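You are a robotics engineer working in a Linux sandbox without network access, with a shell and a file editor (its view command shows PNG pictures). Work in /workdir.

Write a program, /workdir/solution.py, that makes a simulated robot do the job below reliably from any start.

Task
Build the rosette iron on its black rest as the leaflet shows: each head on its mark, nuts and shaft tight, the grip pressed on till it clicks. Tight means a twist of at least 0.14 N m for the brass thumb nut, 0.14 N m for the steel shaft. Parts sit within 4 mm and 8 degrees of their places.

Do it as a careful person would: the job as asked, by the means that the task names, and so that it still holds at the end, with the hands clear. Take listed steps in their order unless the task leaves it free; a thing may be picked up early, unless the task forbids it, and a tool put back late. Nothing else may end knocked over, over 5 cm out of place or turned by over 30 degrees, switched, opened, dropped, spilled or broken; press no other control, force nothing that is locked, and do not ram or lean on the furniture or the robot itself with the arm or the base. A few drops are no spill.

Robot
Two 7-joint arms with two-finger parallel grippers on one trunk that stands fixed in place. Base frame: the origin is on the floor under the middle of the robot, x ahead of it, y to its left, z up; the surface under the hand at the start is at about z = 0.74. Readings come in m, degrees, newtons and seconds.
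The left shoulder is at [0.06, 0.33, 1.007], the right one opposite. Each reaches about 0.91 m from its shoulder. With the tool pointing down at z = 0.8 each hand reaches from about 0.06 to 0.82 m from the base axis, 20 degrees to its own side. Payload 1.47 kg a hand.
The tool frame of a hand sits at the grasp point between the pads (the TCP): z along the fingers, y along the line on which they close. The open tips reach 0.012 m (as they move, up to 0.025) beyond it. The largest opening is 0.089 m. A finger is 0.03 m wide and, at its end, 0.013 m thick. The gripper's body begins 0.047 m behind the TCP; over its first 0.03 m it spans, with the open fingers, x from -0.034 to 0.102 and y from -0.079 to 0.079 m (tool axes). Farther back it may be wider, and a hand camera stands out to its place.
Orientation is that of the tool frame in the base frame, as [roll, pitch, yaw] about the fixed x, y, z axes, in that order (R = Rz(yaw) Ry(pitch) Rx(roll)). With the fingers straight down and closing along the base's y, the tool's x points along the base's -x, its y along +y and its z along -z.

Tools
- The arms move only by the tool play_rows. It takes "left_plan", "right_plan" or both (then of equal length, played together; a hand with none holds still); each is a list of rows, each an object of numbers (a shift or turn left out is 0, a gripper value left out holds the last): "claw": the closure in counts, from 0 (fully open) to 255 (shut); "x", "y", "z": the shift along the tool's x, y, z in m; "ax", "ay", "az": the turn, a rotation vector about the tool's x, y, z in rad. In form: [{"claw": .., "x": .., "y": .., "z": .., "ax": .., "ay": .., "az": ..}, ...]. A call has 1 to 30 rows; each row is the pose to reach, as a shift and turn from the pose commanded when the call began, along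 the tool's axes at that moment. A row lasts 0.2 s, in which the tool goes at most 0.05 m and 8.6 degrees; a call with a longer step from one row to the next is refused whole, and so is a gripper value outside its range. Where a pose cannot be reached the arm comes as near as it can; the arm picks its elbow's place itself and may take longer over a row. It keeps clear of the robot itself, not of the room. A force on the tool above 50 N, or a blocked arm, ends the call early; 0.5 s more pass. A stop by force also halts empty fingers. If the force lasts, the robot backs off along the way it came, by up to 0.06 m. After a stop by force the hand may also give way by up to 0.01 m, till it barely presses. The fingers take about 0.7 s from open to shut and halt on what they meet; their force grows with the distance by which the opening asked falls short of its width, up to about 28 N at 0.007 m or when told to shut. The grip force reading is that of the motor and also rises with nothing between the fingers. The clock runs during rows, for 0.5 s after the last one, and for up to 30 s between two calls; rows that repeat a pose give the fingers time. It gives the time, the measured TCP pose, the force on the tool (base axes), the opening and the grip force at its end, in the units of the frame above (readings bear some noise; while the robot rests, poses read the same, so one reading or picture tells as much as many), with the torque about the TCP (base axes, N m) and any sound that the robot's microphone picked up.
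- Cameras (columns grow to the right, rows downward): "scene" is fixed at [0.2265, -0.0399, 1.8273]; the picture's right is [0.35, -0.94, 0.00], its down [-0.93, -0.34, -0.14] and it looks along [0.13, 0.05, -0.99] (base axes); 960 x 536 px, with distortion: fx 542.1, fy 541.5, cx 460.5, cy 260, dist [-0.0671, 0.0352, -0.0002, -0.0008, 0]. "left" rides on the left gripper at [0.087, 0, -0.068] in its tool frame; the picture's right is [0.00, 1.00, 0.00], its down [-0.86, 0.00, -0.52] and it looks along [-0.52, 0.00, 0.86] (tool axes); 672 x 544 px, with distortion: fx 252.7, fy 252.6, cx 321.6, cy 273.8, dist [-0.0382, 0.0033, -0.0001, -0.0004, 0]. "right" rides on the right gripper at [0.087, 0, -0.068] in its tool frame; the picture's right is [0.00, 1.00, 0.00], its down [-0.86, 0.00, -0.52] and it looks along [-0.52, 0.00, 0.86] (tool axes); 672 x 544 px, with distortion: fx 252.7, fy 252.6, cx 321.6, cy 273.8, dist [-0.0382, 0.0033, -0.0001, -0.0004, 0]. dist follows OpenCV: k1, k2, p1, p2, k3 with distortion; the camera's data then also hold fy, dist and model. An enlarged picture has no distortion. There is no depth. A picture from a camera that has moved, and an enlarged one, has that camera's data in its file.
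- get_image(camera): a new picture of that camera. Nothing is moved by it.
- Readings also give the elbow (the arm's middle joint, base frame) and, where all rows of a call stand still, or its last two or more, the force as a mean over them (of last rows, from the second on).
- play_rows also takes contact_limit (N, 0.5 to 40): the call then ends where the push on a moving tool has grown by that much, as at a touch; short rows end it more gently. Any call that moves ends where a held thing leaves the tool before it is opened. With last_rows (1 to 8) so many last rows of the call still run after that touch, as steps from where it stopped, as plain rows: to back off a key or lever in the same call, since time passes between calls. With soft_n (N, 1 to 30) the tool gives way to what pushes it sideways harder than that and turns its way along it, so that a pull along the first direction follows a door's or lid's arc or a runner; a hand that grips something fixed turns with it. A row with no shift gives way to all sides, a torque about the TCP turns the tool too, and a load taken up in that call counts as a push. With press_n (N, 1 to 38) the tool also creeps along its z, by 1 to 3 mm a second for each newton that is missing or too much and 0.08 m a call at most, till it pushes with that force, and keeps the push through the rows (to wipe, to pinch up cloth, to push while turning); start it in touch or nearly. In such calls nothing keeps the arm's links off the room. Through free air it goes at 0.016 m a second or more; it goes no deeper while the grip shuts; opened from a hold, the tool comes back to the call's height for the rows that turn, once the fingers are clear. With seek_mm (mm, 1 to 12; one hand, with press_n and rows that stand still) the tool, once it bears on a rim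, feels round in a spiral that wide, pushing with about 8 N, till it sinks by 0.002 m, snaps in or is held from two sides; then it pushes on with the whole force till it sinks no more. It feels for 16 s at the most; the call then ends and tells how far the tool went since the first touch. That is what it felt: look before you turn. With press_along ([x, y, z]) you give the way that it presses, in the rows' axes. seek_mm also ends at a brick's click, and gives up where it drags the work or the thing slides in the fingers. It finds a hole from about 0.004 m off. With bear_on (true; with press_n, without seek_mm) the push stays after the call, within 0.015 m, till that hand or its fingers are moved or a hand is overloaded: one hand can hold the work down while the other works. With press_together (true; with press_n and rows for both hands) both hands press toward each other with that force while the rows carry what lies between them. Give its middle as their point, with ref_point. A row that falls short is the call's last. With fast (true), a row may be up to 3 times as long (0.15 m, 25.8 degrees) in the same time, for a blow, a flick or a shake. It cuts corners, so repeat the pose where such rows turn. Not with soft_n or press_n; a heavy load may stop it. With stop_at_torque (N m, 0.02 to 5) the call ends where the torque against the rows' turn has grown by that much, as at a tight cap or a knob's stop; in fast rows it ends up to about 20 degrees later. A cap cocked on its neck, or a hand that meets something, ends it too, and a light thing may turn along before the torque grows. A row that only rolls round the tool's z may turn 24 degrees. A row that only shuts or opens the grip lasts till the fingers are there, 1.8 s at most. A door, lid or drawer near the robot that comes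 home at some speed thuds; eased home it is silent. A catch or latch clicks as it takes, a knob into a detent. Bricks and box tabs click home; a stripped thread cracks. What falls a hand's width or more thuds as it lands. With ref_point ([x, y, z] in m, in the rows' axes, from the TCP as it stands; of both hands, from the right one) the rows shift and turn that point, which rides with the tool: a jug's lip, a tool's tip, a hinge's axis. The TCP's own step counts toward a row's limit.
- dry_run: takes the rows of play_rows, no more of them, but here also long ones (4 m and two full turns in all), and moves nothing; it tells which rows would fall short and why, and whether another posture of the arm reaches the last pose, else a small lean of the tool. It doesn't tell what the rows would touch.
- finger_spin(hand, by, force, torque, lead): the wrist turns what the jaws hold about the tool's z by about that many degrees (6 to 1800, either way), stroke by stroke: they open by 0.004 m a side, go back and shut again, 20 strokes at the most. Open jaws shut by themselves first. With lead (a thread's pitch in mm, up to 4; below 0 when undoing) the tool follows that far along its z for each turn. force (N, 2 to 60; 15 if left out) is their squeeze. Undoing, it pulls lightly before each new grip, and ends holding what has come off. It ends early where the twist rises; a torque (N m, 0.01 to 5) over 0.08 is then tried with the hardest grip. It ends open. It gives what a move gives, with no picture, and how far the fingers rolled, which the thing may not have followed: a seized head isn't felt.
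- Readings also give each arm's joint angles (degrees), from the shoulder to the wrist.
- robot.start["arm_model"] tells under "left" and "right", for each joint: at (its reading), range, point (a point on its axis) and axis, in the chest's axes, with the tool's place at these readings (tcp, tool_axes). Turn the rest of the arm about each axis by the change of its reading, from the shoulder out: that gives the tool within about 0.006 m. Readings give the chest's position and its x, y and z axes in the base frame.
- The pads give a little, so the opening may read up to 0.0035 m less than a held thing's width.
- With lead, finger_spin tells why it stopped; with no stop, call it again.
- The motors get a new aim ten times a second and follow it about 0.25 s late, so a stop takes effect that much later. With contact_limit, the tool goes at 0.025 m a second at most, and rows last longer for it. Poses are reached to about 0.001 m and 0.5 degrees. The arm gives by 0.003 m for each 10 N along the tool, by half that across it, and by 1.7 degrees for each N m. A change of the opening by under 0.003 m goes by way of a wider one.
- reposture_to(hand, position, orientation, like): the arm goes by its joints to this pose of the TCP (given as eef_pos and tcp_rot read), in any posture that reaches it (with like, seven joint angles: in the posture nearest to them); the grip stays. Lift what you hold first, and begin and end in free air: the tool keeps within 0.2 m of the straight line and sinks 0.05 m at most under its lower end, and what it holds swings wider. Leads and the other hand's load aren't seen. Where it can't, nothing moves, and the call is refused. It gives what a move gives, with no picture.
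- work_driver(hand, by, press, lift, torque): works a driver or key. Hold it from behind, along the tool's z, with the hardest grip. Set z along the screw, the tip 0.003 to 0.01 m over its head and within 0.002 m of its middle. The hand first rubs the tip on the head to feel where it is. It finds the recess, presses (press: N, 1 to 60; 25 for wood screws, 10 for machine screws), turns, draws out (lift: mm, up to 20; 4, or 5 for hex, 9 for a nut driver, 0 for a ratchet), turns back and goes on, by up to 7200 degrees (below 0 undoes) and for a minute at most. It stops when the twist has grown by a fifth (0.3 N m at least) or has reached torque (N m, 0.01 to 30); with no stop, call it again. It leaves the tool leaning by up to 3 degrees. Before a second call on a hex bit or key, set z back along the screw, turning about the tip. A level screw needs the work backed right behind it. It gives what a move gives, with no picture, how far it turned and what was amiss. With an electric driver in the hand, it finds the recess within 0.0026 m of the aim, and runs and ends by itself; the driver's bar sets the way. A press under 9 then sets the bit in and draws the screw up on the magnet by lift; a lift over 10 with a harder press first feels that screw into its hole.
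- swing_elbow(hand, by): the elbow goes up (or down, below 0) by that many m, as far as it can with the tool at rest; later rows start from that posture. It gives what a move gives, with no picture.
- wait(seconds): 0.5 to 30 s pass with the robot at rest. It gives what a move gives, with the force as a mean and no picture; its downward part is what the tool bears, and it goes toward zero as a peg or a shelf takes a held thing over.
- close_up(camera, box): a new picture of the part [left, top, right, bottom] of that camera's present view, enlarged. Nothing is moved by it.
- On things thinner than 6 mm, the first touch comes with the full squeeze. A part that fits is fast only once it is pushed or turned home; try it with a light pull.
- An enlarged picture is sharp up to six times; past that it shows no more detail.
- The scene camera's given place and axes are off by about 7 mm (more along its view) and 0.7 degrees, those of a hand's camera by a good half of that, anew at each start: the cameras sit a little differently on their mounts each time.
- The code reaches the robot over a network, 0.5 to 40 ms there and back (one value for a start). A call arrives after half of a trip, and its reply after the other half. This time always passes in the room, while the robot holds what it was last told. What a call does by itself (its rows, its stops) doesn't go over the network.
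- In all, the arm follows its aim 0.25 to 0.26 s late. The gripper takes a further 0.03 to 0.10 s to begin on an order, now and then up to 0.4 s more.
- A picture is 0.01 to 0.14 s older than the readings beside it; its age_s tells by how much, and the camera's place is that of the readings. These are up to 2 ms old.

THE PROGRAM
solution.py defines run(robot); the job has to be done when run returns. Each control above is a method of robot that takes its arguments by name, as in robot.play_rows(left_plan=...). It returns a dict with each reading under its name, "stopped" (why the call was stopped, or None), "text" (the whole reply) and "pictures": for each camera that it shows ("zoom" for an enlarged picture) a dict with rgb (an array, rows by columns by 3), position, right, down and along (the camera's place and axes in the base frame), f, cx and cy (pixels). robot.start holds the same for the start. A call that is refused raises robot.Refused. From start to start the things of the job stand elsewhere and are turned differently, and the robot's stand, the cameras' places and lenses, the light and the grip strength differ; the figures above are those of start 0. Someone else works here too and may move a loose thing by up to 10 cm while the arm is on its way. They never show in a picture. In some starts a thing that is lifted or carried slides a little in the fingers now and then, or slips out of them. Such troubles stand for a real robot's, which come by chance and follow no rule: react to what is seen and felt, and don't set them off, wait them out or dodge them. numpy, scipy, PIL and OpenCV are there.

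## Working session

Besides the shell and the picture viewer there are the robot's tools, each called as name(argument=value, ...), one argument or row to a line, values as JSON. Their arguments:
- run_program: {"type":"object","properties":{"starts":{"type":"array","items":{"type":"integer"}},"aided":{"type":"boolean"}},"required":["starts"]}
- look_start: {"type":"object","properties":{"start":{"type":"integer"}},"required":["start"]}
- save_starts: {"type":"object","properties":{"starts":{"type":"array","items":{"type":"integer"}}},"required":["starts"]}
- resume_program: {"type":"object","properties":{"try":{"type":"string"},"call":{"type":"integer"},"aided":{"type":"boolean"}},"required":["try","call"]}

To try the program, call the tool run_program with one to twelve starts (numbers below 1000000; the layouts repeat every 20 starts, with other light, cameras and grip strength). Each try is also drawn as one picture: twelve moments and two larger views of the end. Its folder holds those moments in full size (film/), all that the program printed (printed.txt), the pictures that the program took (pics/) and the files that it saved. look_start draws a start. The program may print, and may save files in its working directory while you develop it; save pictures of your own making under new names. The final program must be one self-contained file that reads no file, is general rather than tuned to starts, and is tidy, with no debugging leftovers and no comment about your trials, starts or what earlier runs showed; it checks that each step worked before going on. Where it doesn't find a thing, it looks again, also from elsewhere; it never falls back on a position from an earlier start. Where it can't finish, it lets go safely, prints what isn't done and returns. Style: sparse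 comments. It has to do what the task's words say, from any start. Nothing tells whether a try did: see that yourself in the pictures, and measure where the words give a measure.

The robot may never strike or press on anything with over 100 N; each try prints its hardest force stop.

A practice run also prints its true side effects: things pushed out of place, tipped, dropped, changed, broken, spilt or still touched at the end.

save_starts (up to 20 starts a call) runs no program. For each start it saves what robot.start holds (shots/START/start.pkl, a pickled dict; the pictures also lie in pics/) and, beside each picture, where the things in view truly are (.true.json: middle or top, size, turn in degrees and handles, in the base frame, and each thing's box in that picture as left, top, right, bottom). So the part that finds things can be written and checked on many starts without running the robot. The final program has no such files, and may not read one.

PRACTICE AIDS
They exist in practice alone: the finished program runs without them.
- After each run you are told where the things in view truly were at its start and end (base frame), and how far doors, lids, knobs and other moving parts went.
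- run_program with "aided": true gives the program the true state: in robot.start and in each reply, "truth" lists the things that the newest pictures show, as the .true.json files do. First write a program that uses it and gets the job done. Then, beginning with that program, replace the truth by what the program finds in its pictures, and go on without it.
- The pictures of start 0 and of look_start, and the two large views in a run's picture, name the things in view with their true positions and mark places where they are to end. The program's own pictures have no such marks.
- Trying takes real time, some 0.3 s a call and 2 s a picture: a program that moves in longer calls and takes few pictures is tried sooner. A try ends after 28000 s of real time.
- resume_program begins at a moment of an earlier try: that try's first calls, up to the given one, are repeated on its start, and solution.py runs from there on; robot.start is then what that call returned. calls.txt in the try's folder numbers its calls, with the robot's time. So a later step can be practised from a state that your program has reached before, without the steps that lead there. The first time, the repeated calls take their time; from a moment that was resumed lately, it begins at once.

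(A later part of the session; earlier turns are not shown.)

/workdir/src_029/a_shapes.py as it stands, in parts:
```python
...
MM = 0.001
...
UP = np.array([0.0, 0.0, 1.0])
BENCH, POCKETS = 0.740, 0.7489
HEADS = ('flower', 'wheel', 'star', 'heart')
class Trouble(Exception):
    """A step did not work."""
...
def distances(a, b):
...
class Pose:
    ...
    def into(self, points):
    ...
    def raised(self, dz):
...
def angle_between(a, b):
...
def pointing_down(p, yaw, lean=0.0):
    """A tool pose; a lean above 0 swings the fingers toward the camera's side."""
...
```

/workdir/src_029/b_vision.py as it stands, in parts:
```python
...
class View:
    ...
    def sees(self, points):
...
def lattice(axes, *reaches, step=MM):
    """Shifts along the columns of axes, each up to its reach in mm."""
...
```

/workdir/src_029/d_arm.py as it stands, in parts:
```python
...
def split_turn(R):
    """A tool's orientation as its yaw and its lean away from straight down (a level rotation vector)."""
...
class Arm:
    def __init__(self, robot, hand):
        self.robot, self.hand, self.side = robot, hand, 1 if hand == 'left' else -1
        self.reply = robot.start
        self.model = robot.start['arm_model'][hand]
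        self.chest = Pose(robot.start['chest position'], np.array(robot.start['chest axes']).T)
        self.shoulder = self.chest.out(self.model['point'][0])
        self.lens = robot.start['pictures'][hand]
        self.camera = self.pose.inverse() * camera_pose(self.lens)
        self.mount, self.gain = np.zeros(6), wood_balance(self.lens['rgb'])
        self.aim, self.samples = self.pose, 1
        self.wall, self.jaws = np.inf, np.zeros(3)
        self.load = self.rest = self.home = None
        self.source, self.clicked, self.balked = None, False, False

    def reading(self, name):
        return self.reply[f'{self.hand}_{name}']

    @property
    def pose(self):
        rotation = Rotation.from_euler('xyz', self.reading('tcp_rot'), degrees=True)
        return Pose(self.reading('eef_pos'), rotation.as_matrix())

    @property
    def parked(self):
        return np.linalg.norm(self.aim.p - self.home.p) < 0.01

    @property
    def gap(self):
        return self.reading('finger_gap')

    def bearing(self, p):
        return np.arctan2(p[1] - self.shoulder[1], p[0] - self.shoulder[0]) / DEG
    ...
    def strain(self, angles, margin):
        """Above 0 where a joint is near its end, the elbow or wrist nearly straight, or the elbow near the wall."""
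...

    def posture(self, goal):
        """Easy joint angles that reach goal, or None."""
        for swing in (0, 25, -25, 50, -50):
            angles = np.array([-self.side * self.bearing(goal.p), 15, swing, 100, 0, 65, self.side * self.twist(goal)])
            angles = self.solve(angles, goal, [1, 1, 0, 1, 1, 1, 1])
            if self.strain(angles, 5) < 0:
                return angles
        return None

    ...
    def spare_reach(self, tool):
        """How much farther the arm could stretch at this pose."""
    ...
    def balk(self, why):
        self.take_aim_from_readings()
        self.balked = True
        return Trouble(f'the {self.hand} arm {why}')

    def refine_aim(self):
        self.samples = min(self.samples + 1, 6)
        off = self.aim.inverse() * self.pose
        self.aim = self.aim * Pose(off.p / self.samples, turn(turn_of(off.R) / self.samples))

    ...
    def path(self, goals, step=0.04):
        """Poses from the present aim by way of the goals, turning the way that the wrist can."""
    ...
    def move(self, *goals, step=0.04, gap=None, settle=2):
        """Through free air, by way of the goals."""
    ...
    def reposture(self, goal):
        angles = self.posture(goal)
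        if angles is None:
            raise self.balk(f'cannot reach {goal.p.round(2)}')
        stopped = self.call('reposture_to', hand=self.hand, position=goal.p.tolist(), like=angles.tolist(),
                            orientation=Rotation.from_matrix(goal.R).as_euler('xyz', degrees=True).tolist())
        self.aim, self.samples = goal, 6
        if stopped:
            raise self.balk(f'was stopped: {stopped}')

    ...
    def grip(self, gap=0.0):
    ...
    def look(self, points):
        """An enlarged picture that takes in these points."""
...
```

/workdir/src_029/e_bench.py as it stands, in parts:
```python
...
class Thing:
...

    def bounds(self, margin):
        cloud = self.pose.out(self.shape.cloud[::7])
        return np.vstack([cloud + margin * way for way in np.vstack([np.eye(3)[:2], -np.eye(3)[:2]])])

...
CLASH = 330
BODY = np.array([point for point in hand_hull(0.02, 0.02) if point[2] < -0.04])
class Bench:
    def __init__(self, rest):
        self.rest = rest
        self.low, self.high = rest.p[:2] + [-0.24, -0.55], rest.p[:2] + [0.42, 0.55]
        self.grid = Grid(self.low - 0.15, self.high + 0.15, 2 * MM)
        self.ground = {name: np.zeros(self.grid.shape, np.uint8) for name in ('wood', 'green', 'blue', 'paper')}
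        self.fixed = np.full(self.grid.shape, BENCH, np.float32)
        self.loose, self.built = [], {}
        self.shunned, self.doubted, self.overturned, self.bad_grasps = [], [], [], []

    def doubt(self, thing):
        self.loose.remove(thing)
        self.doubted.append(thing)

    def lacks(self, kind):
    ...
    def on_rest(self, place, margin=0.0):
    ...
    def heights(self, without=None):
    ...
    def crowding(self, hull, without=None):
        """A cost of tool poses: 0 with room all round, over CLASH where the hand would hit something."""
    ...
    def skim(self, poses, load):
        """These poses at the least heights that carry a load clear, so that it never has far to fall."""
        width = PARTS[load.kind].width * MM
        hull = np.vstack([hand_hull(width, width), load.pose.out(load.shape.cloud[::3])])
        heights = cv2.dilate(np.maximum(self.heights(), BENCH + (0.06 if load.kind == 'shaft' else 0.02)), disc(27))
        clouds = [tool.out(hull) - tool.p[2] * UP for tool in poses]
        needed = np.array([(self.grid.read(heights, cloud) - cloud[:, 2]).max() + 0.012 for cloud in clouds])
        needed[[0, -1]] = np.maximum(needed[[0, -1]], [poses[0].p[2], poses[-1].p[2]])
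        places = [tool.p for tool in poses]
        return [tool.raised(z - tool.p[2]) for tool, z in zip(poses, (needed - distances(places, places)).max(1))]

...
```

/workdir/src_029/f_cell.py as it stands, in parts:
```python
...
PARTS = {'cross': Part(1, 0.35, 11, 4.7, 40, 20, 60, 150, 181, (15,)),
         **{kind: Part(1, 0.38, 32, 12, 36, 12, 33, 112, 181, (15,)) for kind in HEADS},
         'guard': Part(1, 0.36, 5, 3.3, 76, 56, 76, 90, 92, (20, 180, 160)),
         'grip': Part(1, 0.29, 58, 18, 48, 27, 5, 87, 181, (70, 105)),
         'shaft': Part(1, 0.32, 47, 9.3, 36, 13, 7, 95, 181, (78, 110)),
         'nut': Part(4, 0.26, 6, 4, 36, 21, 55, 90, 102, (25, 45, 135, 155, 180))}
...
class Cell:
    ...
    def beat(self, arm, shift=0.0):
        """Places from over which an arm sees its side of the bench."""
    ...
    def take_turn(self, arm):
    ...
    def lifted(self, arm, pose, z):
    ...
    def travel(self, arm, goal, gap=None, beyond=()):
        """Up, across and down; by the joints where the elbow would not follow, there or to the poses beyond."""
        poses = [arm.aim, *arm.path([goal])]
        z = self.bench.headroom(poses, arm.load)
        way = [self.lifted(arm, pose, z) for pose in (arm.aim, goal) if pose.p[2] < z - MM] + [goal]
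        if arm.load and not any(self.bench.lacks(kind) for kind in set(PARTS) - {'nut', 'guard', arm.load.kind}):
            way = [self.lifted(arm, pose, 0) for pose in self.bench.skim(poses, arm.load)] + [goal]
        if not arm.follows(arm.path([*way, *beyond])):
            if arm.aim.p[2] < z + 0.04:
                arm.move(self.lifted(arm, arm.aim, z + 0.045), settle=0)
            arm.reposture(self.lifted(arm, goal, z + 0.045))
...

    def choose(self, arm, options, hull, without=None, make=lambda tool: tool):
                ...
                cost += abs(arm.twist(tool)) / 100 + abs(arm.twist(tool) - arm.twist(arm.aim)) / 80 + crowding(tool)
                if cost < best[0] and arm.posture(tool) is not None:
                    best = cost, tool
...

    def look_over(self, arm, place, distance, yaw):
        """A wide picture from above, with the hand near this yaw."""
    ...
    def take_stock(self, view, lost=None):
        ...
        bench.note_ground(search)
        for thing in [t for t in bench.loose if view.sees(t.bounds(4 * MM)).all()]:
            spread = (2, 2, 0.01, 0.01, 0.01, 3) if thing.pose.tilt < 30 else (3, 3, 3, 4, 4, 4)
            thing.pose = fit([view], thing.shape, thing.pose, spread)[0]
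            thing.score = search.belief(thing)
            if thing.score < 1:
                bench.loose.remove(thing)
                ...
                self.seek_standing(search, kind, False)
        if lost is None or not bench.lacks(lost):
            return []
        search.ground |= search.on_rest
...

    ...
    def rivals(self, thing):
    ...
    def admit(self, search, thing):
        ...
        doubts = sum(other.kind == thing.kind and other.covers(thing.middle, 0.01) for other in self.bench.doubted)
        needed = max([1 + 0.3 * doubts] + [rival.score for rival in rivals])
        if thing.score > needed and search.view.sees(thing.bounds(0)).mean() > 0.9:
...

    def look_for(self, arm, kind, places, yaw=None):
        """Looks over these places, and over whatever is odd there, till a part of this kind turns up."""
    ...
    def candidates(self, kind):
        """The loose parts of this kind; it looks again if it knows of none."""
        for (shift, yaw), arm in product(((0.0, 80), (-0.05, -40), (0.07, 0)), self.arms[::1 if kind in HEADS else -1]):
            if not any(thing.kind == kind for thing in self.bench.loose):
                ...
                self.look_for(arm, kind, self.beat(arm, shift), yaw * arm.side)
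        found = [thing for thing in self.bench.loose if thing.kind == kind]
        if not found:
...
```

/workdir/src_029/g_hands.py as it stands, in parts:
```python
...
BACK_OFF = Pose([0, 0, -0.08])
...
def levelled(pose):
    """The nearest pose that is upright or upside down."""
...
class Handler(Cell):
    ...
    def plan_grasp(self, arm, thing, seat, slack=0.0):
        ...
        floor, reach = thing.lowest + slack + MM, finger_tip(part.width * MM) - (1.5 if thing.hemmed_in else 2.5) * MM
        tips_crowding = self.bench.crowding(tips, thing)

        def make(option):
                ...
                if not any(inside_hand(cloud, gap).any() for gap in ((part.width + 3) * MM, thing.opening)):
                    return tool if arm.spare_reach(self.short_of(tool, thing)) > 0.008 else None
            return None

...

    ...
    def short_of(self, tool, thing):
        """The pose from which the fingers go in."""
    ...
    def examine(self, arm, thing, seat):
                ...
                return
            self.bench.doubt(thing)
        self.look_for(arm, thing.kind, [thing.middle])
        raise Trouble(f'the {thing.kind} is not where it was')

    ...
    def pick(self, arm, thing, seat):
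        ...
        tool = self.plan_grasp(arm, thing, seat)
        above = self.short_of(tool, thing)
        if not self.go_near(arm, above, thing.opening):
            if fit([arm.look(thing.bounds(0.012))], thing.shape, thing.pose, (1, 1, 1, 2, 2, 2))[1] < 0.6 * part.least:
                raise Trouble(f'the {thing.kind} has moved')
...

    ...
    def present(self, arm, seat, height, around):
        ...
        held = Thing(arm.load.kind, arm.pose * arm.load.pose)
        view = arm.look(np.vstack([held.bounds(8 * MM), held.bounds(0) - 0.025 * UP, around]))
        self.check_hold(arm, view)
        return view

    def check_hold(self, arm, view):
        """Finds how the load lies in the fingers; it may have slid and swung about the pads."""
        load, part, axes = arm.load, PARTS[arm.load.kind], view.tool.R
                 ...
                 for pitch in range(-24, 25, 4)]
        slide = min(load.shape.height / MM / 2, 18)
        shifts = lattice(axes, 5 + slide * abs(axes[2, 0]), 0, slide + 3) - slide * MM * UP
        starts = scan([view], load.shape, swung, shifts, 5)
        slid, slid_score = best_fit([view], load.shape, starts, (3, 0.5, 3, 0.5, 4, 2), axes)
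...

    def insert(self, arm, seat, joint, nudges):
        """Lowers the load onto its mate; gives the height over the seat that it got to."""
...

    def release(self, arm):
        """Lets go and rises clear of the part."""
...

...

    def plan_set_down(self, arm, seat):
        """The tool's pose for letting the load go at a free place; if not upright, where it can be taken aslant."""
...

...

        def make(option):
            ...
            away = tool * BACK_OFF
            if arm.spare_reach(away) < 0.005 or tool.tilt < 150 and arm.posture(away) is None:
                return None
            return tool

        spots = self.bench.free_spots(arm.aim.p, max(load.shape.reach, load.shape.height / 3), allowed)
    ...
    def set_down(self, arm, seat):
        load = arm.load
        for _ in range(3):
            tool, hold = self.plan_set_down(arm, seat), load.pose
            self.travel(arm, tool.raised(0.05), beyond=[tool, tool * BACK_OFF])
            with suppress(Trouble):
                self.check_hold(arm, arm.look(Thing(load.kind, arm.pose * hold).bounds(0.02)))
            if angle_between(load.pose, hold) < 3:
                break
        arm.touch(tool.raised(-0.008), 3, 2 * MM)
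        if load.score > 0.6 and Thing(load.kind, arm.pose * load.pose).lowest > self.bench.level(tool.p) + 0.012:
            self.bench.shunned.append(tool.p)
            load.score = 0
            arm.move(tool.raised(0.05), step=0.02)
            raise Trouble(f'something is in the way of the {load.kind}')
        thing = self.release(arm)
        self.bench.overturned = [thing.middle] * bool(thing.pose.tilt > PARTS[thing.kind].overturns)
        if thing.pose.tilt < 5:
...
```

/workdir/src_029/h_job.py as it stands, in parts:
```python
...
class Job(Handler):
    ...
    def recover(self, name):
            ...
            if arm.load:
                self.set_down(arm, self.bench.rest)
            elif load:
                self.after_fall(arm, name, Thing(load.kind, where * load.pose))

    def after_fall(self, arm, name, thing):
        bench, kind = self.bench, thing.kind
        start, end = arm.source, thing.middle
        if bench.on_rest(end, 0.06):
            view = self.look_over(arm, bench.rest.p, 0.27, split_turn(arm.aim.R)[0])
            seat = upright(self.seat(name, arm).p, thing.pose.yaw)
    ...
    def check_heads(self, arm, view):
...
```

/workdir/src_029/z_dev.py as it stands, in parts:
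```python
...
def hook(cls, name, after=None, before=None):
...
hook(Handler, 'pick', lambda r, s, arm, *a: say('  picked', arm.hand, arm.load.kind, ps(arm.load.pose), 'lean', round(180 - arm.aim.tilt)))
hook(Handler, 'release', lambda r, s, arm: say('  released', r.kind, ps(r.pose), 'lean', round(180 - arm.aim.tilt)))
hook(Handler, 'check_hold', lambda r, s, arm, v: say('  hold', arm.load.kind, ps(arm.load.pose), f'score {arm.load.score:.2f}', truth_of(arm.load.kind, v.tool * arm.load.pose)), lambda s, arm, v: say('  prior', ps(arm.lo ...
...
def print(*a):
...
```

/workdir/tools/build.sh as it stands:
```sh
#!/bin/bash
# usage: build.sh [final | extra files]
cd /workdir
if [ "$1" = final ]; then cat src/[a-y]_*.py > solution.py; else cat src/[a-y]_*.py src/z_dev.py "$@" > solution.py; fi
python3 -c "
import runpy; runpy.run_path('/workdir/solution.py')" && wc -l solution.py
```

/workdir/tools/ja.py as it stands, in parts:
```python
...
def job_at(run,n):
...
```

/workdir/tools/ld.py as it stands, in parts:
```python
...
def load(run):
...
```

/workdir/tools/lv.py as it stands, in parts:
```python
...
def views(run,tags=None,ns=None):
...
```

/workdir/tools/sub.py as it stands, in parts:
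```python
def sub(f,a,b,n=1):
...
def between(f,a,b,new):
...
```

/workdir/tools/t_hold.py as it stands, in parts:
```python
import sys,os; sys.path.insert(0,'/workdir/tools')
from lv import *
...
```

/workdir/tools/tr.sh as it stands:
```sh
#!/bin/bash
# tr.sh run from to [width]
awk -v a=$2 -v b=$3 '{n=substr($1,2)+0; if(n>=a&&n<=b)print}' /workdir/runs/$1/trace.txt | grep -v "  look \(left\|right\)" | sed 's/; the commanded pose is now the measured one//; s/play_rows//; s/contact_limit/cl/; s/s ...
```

```bash
cd /workdir; tools/tr.sh 029_start90 100 116 200;  tools/tr.sh 029_start90 150 182 200
```

```text
[100 172] l 3 [357.2 -17.6 837.3] [179.9, 0.5, -29.9] F [-0.7, -0.7, -0.1] Mz -0.04 gap 0.0118 q [1, 14, 49, 129, -14, 44, 30] 
[101 173] l 3 [358.6 -19.7 833.7] [-179.8, 0.2, -29.9] F [-0.5, 0.1, -0.6] Mz -0.03 gap 0.0118 q [2, 14, 48, 129, -16, 43, 31] 
[102 173] prior [ 2.6 -0.3 46.9] yaw -30.0 tilt 179.7
[102 173] hold star [ 2.2 -0.3 47.1] yaw -29.9 tilt 179.8 score 1.39 
[102 173] insert at [360.2 -20.1 748.9] yaw 0.0 tilt 0.0
[103 175] l 3 [357.8 -19.6 833.4] [-179.8, 0.2, -29.9] F [-0.7, 0.2, -0.3] Mz -0.02 gap 0.0118 q [2, 14, 48, 129, -16, 43, 32] 
[104 180] l 22 {'cl': 3} [358.1 -19.6 796. ] [-179.8, 0.2, -29.9] F [0.6, 0.6, 0.7] Mz -0.02 gap 0.0118 q [6, 20, 44, 130, -23, 38, 36] stop 21 : TOUCH got
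[104 180] inserted star 0.0
[105 181] l 1 [358.1 -19.6 795.9] [-179.8, 0.2, -29.9] F [0.0, 0.1, 1.0] Mz 0.03 gap 0.0246 q [6, 20, 44, 130, -23, 38, 36] 
[106 182] l 5 [356.2 -18.8 861.2] [-179.9, 0.1, -29.8] F [-0.3, 0.3, -0.4] Mz -0.03 gap 0.0246 q [0, 10, 50, 128, -10, 46, 28] 
[107 183] l 3 [356.2 -18.7 861. ] [-179.9, 0.1, -29.8] F [0.8, -0.3, 0.5] Mz 0.0 gap 0.0246 q [0, 10, 50, 128, -10, 46, 28] 
[107 183] released star [360.1 -20.2 748.9] yaw -0.0 tilt 0.2 lean 0
[108 183] sits True star [-0.4 -0.5 0.1] yaw 0.2 tilt 0.1 
[108 183] DONE star cpu 39
[108 183] STEP place heart
[109 190] l 18 [522.6 291.1 979.8] [179.9, 0.1, 86.8] F [0.0, 0.1, 0.0] Mz -0.01 gap 0.0246 q [-24, -2, 29, 117, 1, 65, 91] 
[110 190] stock None 0 cross 0.438 -0.258 t0 2.08, nut 0.715 -0.299 t0 1.82, nut 0.571 -0.109 t0 2.00, nut 0.521 -0.006 t0 2.00, guard 0.453 -0.395 t1 1.75, shaft 0.535 -0.293 t0 1.15, nut 0.340 -0.38
[110 190] TROUBLE the heart head on its mark: the left arm cannot reach [0.52 0.33 0.92]
[111 194] r 6 [ 379.8 -570.2 1159.3] [-179.8, -0.1, 0.2] F [0.4, 0.4, -0.1] Mz 0.0 gap 0.0886 q [-15, -13, -18, 98, -4, 94, -33] 
[112 199] l 21 {'cl': 6} [ 522.6 290.7 1059. ] [179.9, 0.1, 86.8] F [0.0, -0.6, -0.4] Mz 0.02 gap 0.0246 q [-24, -4, 28, 105, 2, 78, 90] 
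[113 202] l 13 [ 419.3 280.6 1039.6] [179.9, 0.1, 0.0] F [0.0, 0.2, 0.4] Mz 0.0 gap 0.0246 q [-15, -24, 19, 127, 8, 76, 0] 
[113 202] STEP place heart
[114 204] r 6 [ 421.3 -539.8 1039.7] [-179.8, -0.1, 0.2] F [0.6, 0.0, 0.6] Mz -0.05 gap 0.0886 q [-13, -12, -16, 118, -3, 74, -28] 
[115 209] l 13 [521.7 289.7 980.5] [-179.8, 0.0, 86.5] F [-0.9, 0.2, -0.5] Mz -0.02 gap 0.0246 q [-25, -2, 30, 116, 1, 65, 91] 
[116 209] stock None 0 cross 0.438 -0.258 t0 2.08, nut 0.715 -0.299 t0 1.82, nut 0.571 -0.109 t0 2.00, nut 0.521 -0.006 t0 2.00, guard 0.453 -0.395 t1 1.75, shaft 0.535 -0.293 t0 1.15, nut 0.340 -0.38
[116 209] TROUBLE the heart head on its mark: the left arm cannot reach [0.52 0.33 0.92]
[150 307] l 13 [523.8 290.2 978.6] [179.9, -0.1, 86.7] F [0.4, -0.8, -0.9] Mz 0.01 gap 0.0246 q [-29, -2, 33, 116, 1, 65, 91] 
[151 309] l 3 [523.7 290.3 978.7] [179.9, -0.1, 86.7] F [-0.4, 0.1, -0.2] Mz -0.01 gap 0.0246 q [-29, -2, 33, 116, 1, 65, 91] 
[152 309] stock None 0 cross 0.438 -0.258 t0 2.08, nut 0.715 -0.299 t0 1.82, nut 0.571 -0.109 t0 2.00, nut 0.521 -0.006 t0 2.00, guard 0.453 -0.395 t1 1.75, shaft 0.535 -0.293 t0 1.15, nut 0.340 -0.38
[152 309] TROUBLE the heart head on its mark: the left arm cannot reach [0.52 0.33 0.92]
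[153 313] r 6 [ 380.7 -568. 1159. ] [179.9, 0.1, 0.0] F [-0.1, 0.6, -0.5] Mz 0.0 gap 0.0886 q [-14, -13, -18, 98, -4, 94, -32] 
[154 317] l 20 {'cl': 6} [ 522.4 290.3 1059.2] [179.9, -0.1, 86.7] F [0.5, -0.1, 0.0] Mz -0.01 gap 0.0246 q [-28, -4, 32, 105, 2, 78, 90] 
[155 321] l 13 [ 420.6 280.5 1040.4] [179.9, -0.1, 0.0] F [0.6, -0.1, 0.0] Mz 0.0 gap 0.0246 q [-18, -24, 22, 127, 9, 76, -1] 
[155 321] STEP place heart
[156 355] r 19 [479. 77.1 977.1] [179.8, 0.0, 59.8] F [-0.5, 0.7, 0.5] Mz 0.0 gap 0.0886 q [24, 24, 25, 86, -10, 72, -9] 
[157 356] r 3 [478.9 76.8 977. ] [179.8, 0.0, 59.8] F [0.4, 0.2, 0.0] Mz -0.01 gap 0.0886 q [24, 24, 25, 86, -10, 72, -9] 
[158 356] stock None 0 cross 0.438 -0.258 t0 2.08, nut 0.715 -0.299 t0 1.82, nut 0.571 -0.109 t0 2.00, nut 0.519 -0.002 t0 2.00, guard 0.453 -0.395 t1 1.75, shaft 0.535 -0.293 t0 1.15, nut 0.340 -0.38
[159 381] r 10 [523.2 70.6 928.3] [-179.8, -0.1, 119.9] F [0.9, -0.2, -1.0] Mz 0.01 gap 0.0886 q [17, 34, 32, 82, -18, 70, -69] 
[161 381] measure heart [525.1 325.1 744. ] yaw -138.5 tilt 0.0 score 0.00 
[162 382] r 4 [ 540. 39.5 1000. ] [-180.0, -12.1, 119.9] F [0.1, -0.2, -0.5] Mz -0.05 gap 0.0886 q [7, 30, 36, 79, -5, 75, -80] 
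[163 382] stock heart 4 
[163 382] LOST heart truth [] known []
[164 415] r 11 [661.9 -2.5 899.4] [180.0, -11.7, 60.2] F [0.4, 0.4, 0.7] Mz 0.03 gap 0.0886 q [13, 40, 20, 76, -7, 56, -29] 
[165 415] stock heart 1 
[165 415] LOST heart truth [] known []
[165 415] TROUBLE the heart head on its mark: the heart is not where it was
[165 415] STEP place heart
[166 428] r 19 [ 422.2 -542.6 1041.3] [-179.9, -0.1, 0.1] F [-0.6, 1.0, 1.1] Mz 0.0 gap 0.0886 q [-23, -12, -7, 117, -1, 74, -29] 
[167 429] r 3 [ 422.3 -542.4 1041.3] [-179.9, -0.1, 0.1] F [-0.7, 0.1, 0.1] Mz 0.04 gap 0.0886 q [-23, -12, -7, 117, -1, 74, -29] 
[168 430] r 3 [ 419.7 -538.4 1040.1] [-179.9, -0.1, 0.1] F [0.0, 0.0, -0.1] Mz 0.0 gap 0.0886 q [-23, -12, -7, 118, -1, 74, -29] 
[169 433] l 12 [ 355.4 1. 1013. ] [-179.9, 0.1, 79.9] F [-0.9, -0.2, -0.1] Mz -0.03 gap 0.0246 q [-34, -27, 70, 116, 26, 76, 107] 
[170 433] stock heart 4 
[170 433] LOST heart truth [] known []
[171 465] l reposture_to 0 [ 555.7 2.1 1012.7] [-179.8, 0.0, 79.9] F [0.4, 0.3, 0.9] Mz 0.01 gap 0.0246 q [32, 24, 2, 78, 0, 78, 114] 
[172 466] l 3 [ 555.4 2. 1012.9] [-179.9, 0.1, 79.8] F [-0.7, -0.2, 0.5] Mz -0.02 gap 0.0246 q [32, 24, 2, 78, -1, 78, 114] 
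[173 466] stock heart 4 
[173 466] LOST heart truth [] known []
[174 499] l 8 [ 553.4 241. 1012.8] [-179.9, 0.1, 79.8] F [-0.1, 1.2, 0.1] Mz 0.01 gap 0.0246 q [17, 5, -7, 104, 1, 72, 90] 
[175 500] l 3 [ 553.4 240.8 1012.9] [-179.9, 0.1, 79.8] F [0.5, 0.0, -0.1] Mz 0.01 gap 0.0246 q [17, 5, -7, 104, 1, 72, 90] 
[176 500] stock heart 0 heart 0.525 0.325 t10 1.74
[176 500] LOST heart truth [] known [([0.524, 0.331, 0.777], 10, np.float64(1.74))]
[177 504] l 5 [532.4 291.4 981.3] [-179.8, 0.0, 101.6] F [0.5, 1.1, -0.2] Mz 0.02 gap 0.0246 q [15, 0, -10, 114, 0, 66, 106] 
[178 504] stock None 0 cross 0.438 -0.258 t0 2.08, nut 0.715 -0.299 t0 1.82, nut 0.571 -0.107 t0 2.00, nut 0.520 -0.003 t0 2.00, guard 0.453 -0.395 t1 1.75, shaft 0.535 -0.293 t0 1.15, nut 0.340 -0.38
[179 508] l 6 [527.2 329.1 845.5] [180.0, -1.9, 101.5] F [0.6, 0.0, -0.2] Mz 0.01 gap 0.0359 q [12, 10, -11, 127, 0, 44, 102] 
[180 509] l 3 [527.2 328.9 845.5] [180.0, -1.9, 101.5] F [0.4, 0.3, -0.3] Mz 0.0 gap 0.0359 q [12, 10, -11, 127, 0, 44, 102] 
[181 509] measure heart [525.3 324.9 744.2] yaw -138.9 tilt 10.4 score 0.64 
[182 511] l 3 [526.1 327.5 845.4] [180.0, -1.9, 101.5] F [0.5, -0.6, -0.7] Mz -0.01 gap 0.0359 q [12, 10, -11, 127, 0, 44, 102] 
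```

```bash
cd /workdir; cat > /tmp/e.py <<'E'
import sys; sys.path.insert(0,'/workdir/tools')
from sub import *
# B: long slides
sub('e_bench.py',"""    def bounds(self, margin):
""","""    @property
    def slide(self):
        \"\"\"How far it can slide down in the fingers and still be held.\"\"\"
        return self.shape.height - PARTS[self.kind].pinch * MM

    def bounds(self, margin):
""")
sub('e_bench.py','''"""These poses at the least heights that carry a load clear, so that it never has far to fall."""''',
 '''"""These poses at the least heights that carry a load clear even if it slides; it never has far to fall."""''')
sub('e_bench.py',"np.maximum(self.heights(), BENCH + (0.06 if load.kind == 'shaft' else 0.02))","np.maximum(self.heights() + load.slide - 5 * MM, BENCH + 0.02)")
sub('g_hands.py',"""        view = arm.look(np.vstack([held.bounds(8 * MM), held.bounds(0) - 0.025 * UP, around]))
""","""        view = arm.look(np.vstack([held.bounds(8 * MM), held.bounds(0) - self.sag(arm) * UP, around]))
""")
sub('g_hands.py',"""    def check_hold(self, arm, view):
""","""    def by_thin_end(self, arm):
        return arm.gap < (PARTS[arm.load.kind].width - 4) * MM

    def sag(self, arm):
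        \"\"\"How far below its known place the load may hang.\"\"\"
        return max(0.025, arm.load.slide * self.by_thin_end(arm))

    def check_hold(self, arm, view):
""")
sub('g_hands.py',"""        slide = min(load.shape.height / MM / 2, 18)
        shifts = lattice(axes, 5 + slide * abs(axes[2, 0]), 0, slide + 3) - slide * MM * UP
""","""        slide = (load.slide / MM / 2 + 3) if self.by_thin_end(arm) else min(load.shape.height / MM / 2, 18)
        shifts = lattice(axes, 5 + slide * abs(axes[2, 0]), 0, slide + 3) - slide * MM * UP
""")
sub('g_hands.py',"""        load = arm.load
        for _ in range(3):
            tool, hold = self.plan_set_down(arm, seat), load.pose
            self.travel(arm, tool.raised(0.05), beyond=[tool, tool * BACK_OFF])
            with suppress(Trouble):
                self.check_hold(arm, arm.look(Thing(load.kind, arm.pose * hold).bounds(0.02)))
            if angle_between(load.pose, hold) < 3:
                break
""","""        load = arm.load
        clear = max(0.05, load.slide + 0.02)
        for _ in range(3):
            tool, hold = self.plan_set_down(arm, seat), load.pose
            self.travel(arm, tool.raised(clear), beyond=[tool, tool * BACK_OFF])
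            bounds = Thing(load.kind, arm.pose * hold).bounds(0.02)
            with suppress(Trouble):
                self.check_hold(arm, arm.look(np.vstack([bounds, bounds - self.sag(arm) * UP])))
            if angle_between(load.pose, hold) < 3:
                break
""")
sub('g_hands.py',"arm.move(tool.raised(0.05), step=0.02)","arm.move(tool.raised(clear), step=0.02)")
# C: beliefs
sub('f_cell.py',"if thing.score < 1:","if thing.score < 0.7:")
sub('f_cell.py',"needed = max([1 + 0.3 * doubts] + ","needed = max([1 + 0.3 * doubts - self.bench.leniency[thing.kind]] + ")
sub('e_bench.py',"""        self.shunned, self.doubted, self.overturned, self.bad_grasps = [], [], [], []
""","""        self.shunned, self.doubted, self.overturned, self.bad_grasps = [], [], [], []
        self.leniency = Counter()
""")
sub('e_bench.py',"""        self.loose.remove(thing)
        self.doubted.append(thing)
""","""        self.loose = [other for other in self.loose if other is not thing]
        self.doubted.append(thing)
""")
between('f_cell.py',"        for (shift, yaw), arm in product(((0.0, 80)","        found = [thing for thing in self.bench.loose if thing.kind == kind]",
"""        sweeps = (0.0, 80, 0.0), (-0.05, -40, 0.12), (0.07, 0, 0.22)
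        for (shift, yaw, leniency), arm in product(sweeps, self.arms[::1 if kind in HEADS else -1]):
            if not any(thing.kind == kind for thing in self.bench.loose):
                self.bench.leniency = Counter({kind: leniency})
                self.take_turn(arm)
                self.look_for(arm, kind, self.beat(arm, shift), yaw * arm.side)
        self.bench.leniency.clear()
""")
sub('g_hands.py',"""            self.bench.doubt(thing)
        self.look_for(arm, thing.kind, [thing.middle])
        raise Trouble(f'the {thing.kind} is not where it was')""","""        self.bench.doubt(thing)
        self.look_for(arm, thing.kind, [thing.middle])
        raise Trouble(f'the {thing.kind} is not where it was')""")
sub('f_cell.py',"33, 112, 181, (15,))","33, 112, 181, (15, 127))")
between('g_hands.py',"        thing = self.release(arm)\n        self.bench.overturned",None,"""        thing = self.let_go(arm)
        self.bench.overturned = [thing.middle] * bool(thing.pose.tilt > PARTS[thing.kind].overturns)
        if thing.pose.tilt < 5:
            self.bench.loose.append(Thing(thing.kind, levelled(thing.pose)))
        self.withdraw(arm, thing)
        if thing.pose.tilt >= 5:
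            self.look_for(arm, thing.kind, [thing.middle])
""")
# D: backing off
between('g_hands.py',"    def release(self, arm):","    def plan_set_down","""    def let_go(self, arm):
        thing, arm.load = Thing(arm.load.kind, arm.pose * arm.load.pose), None
        arm.grip(PARTS[thing.kind].width * MM + 0.012)
        return thing

    def withdraw(self, arm, thing):
        away = self.short_of(arm.aim, thing) * Pose([0, 0, -0.012])
        back = arm.aim.into(away.p)[2]
        if back < BACK_OFF.p[2] and arm.aim.tilt < 135:
            away = arm.aim * BACK_OFF
        if back < 0:
            arm.move(self.lifted(arm, away, 0), step=0.025)

""")
sub('h_job.py',"""        thing = self.release(arm)
        view = arm.look""","""        thing = self.let_go(arm)
        self.withdraw(arm, thing)
        view = arm.look""")
sub('h_job.py',"self.release(arm)","self.withdraw(arm, self.let_go(arm))")
sub('z_dev.py',"hook(Handler, 'release',","hook(Handler, 'let_go',")
sub('g_hands.py',"""            if arm.spare_reach(away) < 0.005 or tool.tilt < 150 and arm.posture(away) is None:
                return None
            return tool
""","""            if arm.spare_reach(away) < 0.005 or crowding(away) > CLASH:
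                return None
            return None if tool.tilt < 150 and arm.posture(away) is None else tool
""")
sub('g_hands.py',"""        tips_crowding = self.bench.crowding(tips, thing)
""","""        tips_crowding, body_crowding = (self.bench.crowding(points, thing) for points in (tips, BODY))
""")
sub('g_hands.py',"""                    return tool if arm.spare_reach(self.short_of(tool, thing)) > 0.008 else None
""","""                    above = self.short_of(tool, thing)
                    return tool if arm.spare_reach(above) > 0.008 and body_crowding(above) < CLASH else None
""")
# E: dead ends
sub('d_arm.py',"    def posture(self, goal):","    def posture(self, goal, margin=5):")
sub('d_arm.py',"if self.strain(angles, 5) < 0:","if self.strain(angles, margin) < 0:")
sub('d_arm.py',"""        angles = self.posture(goal)
        if angles is None:
            raise""","""        angles = self.posture(goal)
        if angles is None:
            angles = self.posture(goal, 0)
        if angles is None:
            raise""")
sub('d_arm.py',"""        self.source, self.clicked, self.balked = None, False, False
""","""        self.source, self.clicked, self.balked = None, False, False
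        self.bound_for, self.dead_ends = self.aim, []
""")
sub('d_arm.py',"""        self.balked = True
""","""        self.balked = True
        self.dead_ends.append(self.bound_for)
""")
sub('d_arm.py',"""    def refine_aim(self):
""","""    def dislike(self, tool):
        \"\"\"How often the arm has balked on its way to about this pose.\"\"\"
        return sum(distances([tool.p], [end.p])[0, 0] < 0.08 and angle_between(tool, end) < 25 for end in self.dead_ends)

    def refine_aim(self):
""")
sub('f_cell.py',"""        poses = [arm.aim, *arm.path([goal])]
""","""        poses, arm.bound_for = [arm.aim, *arm.path([goal])], goal
""")
sub('f_cell.py',"""                if cost < best[0] and arm.posture(tool)""","""                cost += 8 * arm.dislike(tool)
                if cost < best[0] and arm.posture(tool)""")
E
python3 /tmp/e.py && tools/build.sh && awk 'length>120{print FILENAME": "FNR}' src/[a-y]_*.py
```

```text
2224 solution.py
src/d_arm.py: 155
```

```bash
cd /workdir; cat > /tmp/e.py <<'E'
import sys; sys.path.insert(0,'/workdir/tools')
from sub import *
sub('d_arm.py',"return sum(distances([tool.p], [end.p])[0, 0] < 0.08 and angle_between(tool, end) < 25 for end in self.dead_ends)",
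 "return sum(np.hypot(*(tool.p - end.p)[:2]) < 0.08 and angle_between(tool, end) < 25 for end in self.dead_ends)")
sub('f_cell.py',"""        for thing in [t for t in bench.loose if view.sees(t.bounds(4 * MM)).all()]:
""","""        in_view = [thing for thing in bench.loose if view.sees(thing.bounds(4 * MM)).all()]
        for thing in in_view:
""")
sub('f_cell.py',"if thing.score < 0.7:","if thing.score < 1:")
sub('f_cell.py',"""        if lost is None or not bench.lacks(lost):
""","""        for faint in in_view:
            if 0.7 < faint.score < 1 and bench.lacks(faint.kind) and not self.rivals(faint):
                bench.loose.append(faint)
        if lost is None or not bench.lacks(lost):
""")
E
python3 /tmp/e.py && tools/build.sh && awk 'length>120{print FILENAME": "FNR}' src/[a-y]_*.py; sed -n '/def take_stock/,/def seek_standing/p' src/f_cell.py; cat tools/t_plan.py; ls exp
```

```text
2228 solution.py
    def take_stock(self, view, lost=None):
        """Brings the list of loose parts up to date with a picture; gives the odd places if lost stays lost."""
        bench = self.bench
        search = Search(view, bench)
        bench.note_ground(search)
        in_view = [thing for thing in bench.loose if view.sees(thing.bounds(4 * MM)).all()]
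        for thing in in_view:
            spread = (2, 2, 0.01, 0.01, 0.01, 3) if thing.pose.tilt < 30 else (3, 3, 3, 4, 4, 4)
            thing.pose = fit([view], thing.shape, thing.pose, spread)[0]
            thing.score = search.belief(thing)
            if thing.score < 1:
                bench.loose.remove(thing)
        for kind in PARTS:
            if kind == 'nut':
                search.hide('brass', [t for t in bench.loose if t.kind == 'grip'] + list(bench.built.values()))
            if sum(thing.kind == kind for thing in bench.built.values()) < PARTS[kind].count:
                self.seek_standing(search, kind, False)
        for faint in in_view:
            if 0.7 < faint.score < 1 and bench.lacks(faint.kind) and not self.rivals(faint):
                bench.loose.append(faint)
        if lost is None or not bench.lacks(lost):
            return []
        search.ground |= search.on_rest
        self.seek_standing(search, lost, True)
        return self.seek_fallen(search, lost) if bench.lacks(lost) and lost != 'nut' else []

    def seek_standing(self, search, kind, on_rest):
import sys,time; sys.path.insert(0,'/workdir/tools')
from dv import *
import pickle
class R: pass
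def job_for(n):
    r=R(); r.start=pickle.load(open(f'/workdir/shots/{n}/start.pkl','rb')); j=Job(r); T=truth0(n)
    rest=([t for k,t in T.items() if 'rest' in k]+[dict(centre=[0.45,0.09])])[0]
    j.bench=Bench(upright([*rest['centre'][:2],POCKETS],0))
    for arm,away in zip(j.arms,(0.34,-0.48)):
        arm.home=pointing_down([0.42,j.bench.rest.p[1]+away,1.04],0); arm.wall=j.bench.high[1]-5*MM; arm.aim=arm.home; arm.rest=j.bench.rest
    for k,t in T.items():
        kind=kind_of(k)
        if kind: j.bench.loose.append(Thing(kind,upright([*t['centre'][:2],max(t['foot_top_z'][0],0.74)],t['yaw']+90)))
    j.bench.ground['wood'][:]=1
    return j
if __name__=='__main__':
  for n in range(20):
    j=job_for(n); out=[]; t0=time.time()
    for th in j.bench.loose:
        seat=j.bench.rest*SEATS[th.kind] if th.kind in HEADS else j.bench.rest.raised(0.06)
        arm=min(j.arms,key=lambda a:j.effort(a,th,seat))
        try:
            tool=j.plan_grasp(arm,th,seat); h=tool.inverse()*th.pose
            if askew(h)>1 or j.spare(arm,seat.p)<0: out.append(f'{th.kind}{th.pose.p[:2]} {arm.hand[0]} lean {askew(h):.0f} hold {h.p*1e3} there {j.spare(arm,seat.p):.2f}')
        except Trouble as e: out.append(f'{th.kind}{th.pose.p[:2]} {arm.hand[0]} FAIL')
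    print(n,len(j.bench.loose),f'{time.time()-t0:.1f}s',out)
base.py
curve.py
drops.py
e1.py
e2.py
e3.py
e4.py
e5.py
e6.py
e7.py
e8.py
jam.py
lift.py
onrest.py
shaft.py
slip.py
x1.py
x2.py
```

```bash
cd /workdir; cat runs/02[789]_*/trace.txt | grep " locate " | awk '{print $4,$5}' | sort | uniq -c; for k in flower wheel star heart cross shaft; do echo -n "$k: "; cat runs/02[789]_*/trace.txt | grep " locate $k " | sed 's/.*score //' | awk '{print $1}' | sort -n | head -12 | tr '\n' ' '; echo; done; grep " locate .* False" runs/02[789]_*/trace.txt | cut -c1-120 | head -30; timeout 500 python3 tools/t_plan.py
```

```text
      3 cross False
     84 cross True
      7 flower False
    101 flower True
     23 heart False
     76 heart True
     21 shaft False
     36 shaft True
     14 star False
     90 star True
     18 wheel False
     88 wheel True
flower: 0.15 0.15 0.16 0.16 0.18 0.19 0.19 0.33 0.33 0.33 0.34 0.36 
wheel: 0.09 0.10 0.10 0.13 0.15 0.16 0.16 0.17 0.18 0.18 0.18 0.18 
star: 0.05 0.06 0.07 0.08 0.08 0.08 0.09 0.10 0.10 0.10 0.11 0.13 
heart: 0.10 0.11 0.11 0.12 0.12 0.13 0.14 0.14 0.15 0.15 0.15 0.15 
cross: 0.02 0.03 0.03 0.21 0.22 0.22 0.22 0.22 0.22 0.22 0.22 0.22 
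shaft: 0.09 0.09 0.09 0.10 0.10 0.11 0.11 0.11 0.12 0.12 0.12 0.12 
runs/027_start22/trace.txt:[133 235]   locate wheel False [489.9 -48.1 748.8] yaw 45.0 tilt 0.0 score 0.09 ERR [-0.1  0.
runs/027_start22/trace.txt:[133 235]   locate heart False [409.8 -50.4 748.8] yaw -0.4 tilt 0.0 score 0.15 ERR [ 4.8  0.
runs/027_start22/trace.txt:[141 246]   locate wheel False [489.9 -48.1 748.8] yaw 45.0 tilt 0.0 score 0.18 ERR [-0.1  0.
runs/027_start22/trace.txt:[141 246]   locate heart False [409.8 -50.4 748.8] yaw -0.4 tilt 0.0 score 0.19 ERR [ 4.8  0.
runs/027_start22/trace.txt:[466 946]   locate shaft False [449.8  -8.9 812.9] yaw 0.0 tilt 0.1 score 0.12 ERR [-0.3  1.1
runs/027_start26/trace.txt:[145 255]   locate wheel False [441.  -49.8 749. ] yaw 0.3 tilt 0.0 score 0.18 ERR [ 1.  -0.8
runs/027_start26/trace.txt:[504 1001]   locate shaft False [401.4 -10.7 812.9] yaw -0.0 tilt 0.0 score 0.11 ERR [ 0.4 -0
runs/027_start43/trace.txt:[198 310]   locate wheel False [490.6 100.7 748.8] yaw -0.3 tilt 0.0 score 0.18 ERR [ 0.6 -0.
runs/027_start43/trace.txt:[198 310]   locate heart False [412.7  99.6 748.8] yaw 2.8 tilt 0.0 score 0.15 ERR [ 5.7 -0.4
runs/027_start43/trace.txt:[564 1087]   locate shaft False [451.  139.1 812.9] yaw 0.0 tilt 0.0 score 0.09 ERR [ 0.   0.
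runs/027_start59/trace.txt:[117 213]   locate wheel False [440.2  50.7 748.9] yaw -0.1 tilt 0.0 score 0.17 ERR [-0.8  0.
runs/027_start59/trace.txt:[117 213]   locate heart False [360.   50.9 748.9] yaw -0.2 tilt 0.0 score 0.19 ERR [ 5.  -0.
runs/027_start59/trace.txt:[428 908]   locate shaft False [401.6  89.8 812.9] yaw 0.0 tilt 0.0 score 0.12 ERR [-0.5 -0.2
runs/027_start64/trace.txt:[231 380]   locate wheel False [490.1 -48.2 749. ] yaw -0.1 tilt 0.2 score 0.22 ERR [0.2 0.8 
runs/027_start64/trace.txt:[231 380]   locate heart False [411.6 -48.3 749.1] yaw 0.3 tilt 0.2 score 0.21 ERR [5.6 0.6 0
runs/027_start73/trace.txt:[118 211]   locate star False [358.3 -21.2 748.7] yaw -0.1 tilt 0.0 score 0.06 ERR [ 1.3 -2.2
runs/027_start73/trace.txt:[118 211]   locate heart False [ 358.8 -101.6  748.7] yaw -0.2 tilt 0.0 score 0.11 ERR [ 4.8 
runs/027_start73/trace.txt:[441 919]   locate shaft False [400.1 -60.9 812.9] yaw 0.0 tilt 0.1 score 0.15 ERR [-1.1  0.1
runs/027_start74/trace.txt:[170 270]   locate wheel False [539.9  50.4 748.7] yaw 0.2 tilt 0.0 score 0.16 ERR [-0.1 -0.6
runs/027_start74/trace.txt:[170 270]   locate heart False [458.6  49.5 748.7] yaw 0.2 tilt 0.0 score 0.15 ERR [ 4.6  0.5
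runs/027_start77/trace.txt:[157 263]   locate wheel False [488.5 -49.4 748.8] yaw 0.1 tilt 0.0 score 0.15 ERR [-1.5 -0.4
runs/027_start77/trace.txt:[157 263]   locate heart False [408.2 -50.2 748.8] yaw 0.1 tilt 0.0 score 0.15 ERR [ 4.2 -0.2
runs/027_start78/trace.txt:[132 233]   locate star False [360.1 -18.3 748.7] yaw -0.5 tilt 0.0 score 0.05 ERR [-1.9  0.7
runs/027_start78/trace.txt:[132 233]   locate heart False [360.7 -99.  748.7] yaw 0.1 tilt 0.0 score 0.17 ERR [ 5.7 -0. 
runs/027_start79/trace.txt:[176 285]   locate wheel False [439.4  50.4 748.9] yaw 0.0 tilt 0.0 score 0.16 ERR [ 0.4  0.4
runs/027_start79/trace.txt:[176 285]   locate heart False [360.6  51.3 748.9] yaw -0.1 tilt 0.0 score 0.10 ERR [ 4.6  0.
runs/027_start79/trace.txt:[186 298]   locate wheel False [439.4  50.4 748.9] yaw 0.0 tilt 0.0 score 0.18 ERR [ 0.4  0.4
runs/027_start79/trace.txt:[186 298]   locate heart False [360.6  51.3 748.9] yaw -0.1 tilt 0.0 score 0.12 ERR [ 4.6  0.
runs/027_start79/trace.txt:[576 1099]   locate shaft False [401.7  90.  813. ] yaw 0.0 tilt 0.2 score 0.09 ERR [ 0.7 -0.
runs/028_start22/trace.txt:[148 277]   locate wheel False [490.  -48.3 749.1] yaw 45.2 tilt 0.2 score 0.22 ERR [0.1 0.8 
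0 12 8.5s []
1 12 8.1s ['nut[ 0.796 -0.11 ] r lean 12 hold [ 2.753  0.    30.195] there 0.03']
2 12 6.4s []
3 12 6.4s []
4 12 5.9s []
5 12 6.8s ['flower[0.363 0.538] l lean 12 hold [ 6.653  0.    44.478] there 0.21']
6 12 6.3s []
7 12 6.5s []
8 12 6.9s []
9 12 6.7s []
10 12 7.0s []
11 12 8.8s []
12 12 7.1s []
13 12 16.1s ['nut[ 0.267 -0.296] r lean 6 hold [ 0.627  0.    27.894] there 0.07']
14 12 7.0s []
15 12 6.4s []
16 12 6.1s []
17 12 6.9s []
18 12 6.7s []
19 12 10.0s ['nut[0.565 0.07 ] l lean 12 hold [ 1.247 -0.    29.395] there 0.21']
```

```bash
cd /workdir; grep -l "guard slipped" runs/*/trace.txt; for f in $(grep -l "guard slipped" runs/02*/trace.txt); do echo $f; grep -A14 "guard slipped" $f | grep "TROUBLE\|LOST\|measure" | cut -c1-200 | head -5; tail -2 $(dirname $f)/printed.txt; done; grep -c "could not be taken upright" runs/02*/trace.txt | grep -v ":0"
```

```text
runs/020_start22/trace.txt
runs/020_start65/trace.txt
runs/022_start77/trace.txt
runs/024_start80/trace.txt
runs/027_start26/trace.txt
runs/028_start63/trace.txt
runs/020_start22/trace.txt
[686 1682] TROUBLE the guard on the shaft: the guard slipped
[691 1687]   LOST guard truth [([0.627, -0.057, 0.745], 0)] known [([0.628, -0.056, 0.745], 1, np.float64(1.3))]
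[720 1745] TROUBLE the guard on the shaft: the guard slipped (made)
[723 1748]   LOST guard truth [([0.402, -0.122, 0.745], 0)] known [([0.403, -0.121, 0.746], 1, np.float64(1.6))]
[798] The iron is built.
[798] t 1892.9 calls 798 cpu 635
runs/020_start65/trace.txt
[474 942] TROUBLE the guard on the shaft: the guard slipped (made)
[477 945]   LOST guard truth [([0.428, -0.045, 0.753], 0)] known []
[481 951]   LOST guard truth [([0.428, -0.045, 0.753], 0)] known [([0.428, -0.045, 0.754], 1, np.float64(1.6))]
[553] The iron is built.
[553] t 1071.7 calls 553 cpu 106
runs/022_start77/trace.txt
[505 1059] TROUBLE the guard on the shaft: the guard slipped
[508 1063]   LOST guard truth [([0.46, -0.321, 0.753], 180)] known [([0.458, -0.32, 0.756], 14, np.float64(1.8))]
[513 1070]   measure guard [ 459.  -320.5  759. ] yaw -179.8 tilt 180.0 score 0.52 ERR [-1.   0.5  1. ] tyaw 0.0 ttilt 180
[799] Not done: the guard on the shaft; the grip on the shaft; the grip pressed home.
[799] t 1853.3 calls 799 cpu 431
runs/024_start80/trace.txt
[445 942] TROUBLE the guard on the shaft: the guard slipped
[448 944]   LOST guard truth [([0.424, -0.124, 0.75], 11)] known []
[450 948]   LOST guard truth [([0.424, -0.124, 0.75], 11)] known []
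[452 952]   LOST guard truth [([0.424, -0.124, 0.75], 11)] known [([0.424, -0.124, 0.749], 12, np.float64(1.43))]
[490] The iron is built.
[490] t 1025.8 calls 490 cpu 127
runs/027_start26/trace.txt
[467 940] TROUBLE the guard on the shaft: the guard slipped
[472 945]   LOST guard truth [([0.592, -0.335, 0.749], 9)] known [([0.593, -0.335, 0.748], 5, np.float64(1.54))]
[515] The iron is built.
[515] t 1021.1 calls 515 cpu 118
runs/028_start63/trace.txt
[402 862] TROUBLE the guard on the shaft: the guard slipped
[407 867]   LOST guard truth [([0.484, -0.039, 0.753], 0)] known []
[409 871]   LOST guard truth [([0.484, -0.039, 0.753], 0)] known []
[448] The iron is built.
[448] t 949.9 calls 448 cpu 113
runs/020_start43/trace.txt:2
runs/021_start66/trace.txt:6
runs/022_start77/trace.txt:1
```

```bash
cd /workdir; cat > /tmp/e.py <<'E'
import sys; sys.path.insert(0,'/workdir/tools')
from sub import *
sub('h_job.py',"""                self.set_down(arm, self.bench.rest)
            elif load:
""","""                self.set_down(arm, self.bench.rest)
                if self.bench.built and 'cross' not in self.bench.built and self.bench.on_rest(where.p):
                    self.check_heads(arm, self.look_over_rest(arm))
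            elif load:
""")
sub('h_job.py',"""    def after_fall(self, arm, name, thing):
""","""    def look_over_rest(self, arm):
        return self.look_over(arm, self.bench.rest.p, 0.27, split_turn(arm.aim.R)[0])

    def after_fall(self, arm, name, thing):
""")
sub('h_job.py',"view = self.look_over(arm, bench.rest.p, 0.27, split_turn(arm.aim.R)[0])","view = self.look_over_rest(arm)")
E
python3 /tmp/e.py && tools/build.sh && awk 'length>120{print FILENAME": "FNR}' src/[a-y]_*.py
cat > /tmp/a3.py <<'E'
import sys; sys.path.insert(0,'/workdir/tools')
from ja import *
for run,ns in (('029_start81',(472,475,477)),('029_start89',(57,))):
    for w in views(run,None,ns):
        j=job_at(run,w.d['n']); arm=[a for a in j.arms if a.hand==w.d['hand']][0]
        k,p,R_=w.d['load']; arm.load=Thing(k,Pose(p,R_)); arm.reply=dict(arm.reply); arm.reply[arm.hand+'_finger_gap']=w.gap
        t0=time.time()
        try: j.check_hold(arm,w)
        except Trouble as e: print(e)
        print(run,w.d['n'],w.gap,p*1e3,arm.load.pose.p*1e3,round(arm.load.pose.tilt,1),arm.load.score,time.time()-t0)
        j.travel=None
        poses=[pointing_down([0.61,-0.08,0.81],0),*[pointing_down([0.61-0.011*i,-0.08+0.022*i,0.81+0.011*i],0) for i in range(1,11)]]
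        print([round(t.p[2],3) for t in j.bench.skim(poses,Thing(k,Pose(p,R_)))])
E
timeout 200 python3 /tmp/a3.py
```

```text
2233 solution.py
029_start81 472 0.0075 [-0.167 -0.004 63.512] [-0.135  0.496 69.898] 179.3 0.7105709018828231 0.3761568069458008
[np.float64(0.871), np.float64(0.879), np.float64(0.904), np.float64(0.904), np.float64(0.885), np.float64(0.91), np.float64(0.934), np.float64(0.94), np.float64(0.94), np.float64(0.95), np.float64(0.95)]
029_start81 475 0.007 [-0.135  0.496 69.898] [  4.304  -0.962 120.64 ] 178.2 1.1454584718036913 0.3149678707122803
[np.float64(0.878), np.float64(0.886), np.float64(0.91), np.float64(0.91), np.float64(0.886), np.float64(0.897), np.float64(0.922), np.float64(0.946), np.float64(0.947), np.float64(0.957), np.float64(0.957)]
029_start81 477 0.007 [  9.68   -0.522 113.516] [  4.16   -0.861 121.262] 178.0 1.2053803453041205 0.4310600757598877
[np.float64(0.924), np.float64(0.949), np.float64(0.955), np.float64(0.955), np.float64(0.93), np.float64(0.942), np.float64(0.967), np.float64(0.991), np.float64(0.991), np.float64(1.002), np.float64(1.002)]
the flower does not lie in the fingers as it was taken
029_start89 57 0.0052 [ 0.108  0.    45.237] [ 0.108  0.    45.237] 179.8 0.2377197372051813 0.5022497177124023
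[np.float64(0.867), np.float64(0.865), np.float64(0.845), np.float64(0.839), np.float64(0.839), np.float64(0.839), np.float64(0.839), np.float64(0.846), np.float64(0.871), np.float64(0.895), np.float64(0.92)]
```

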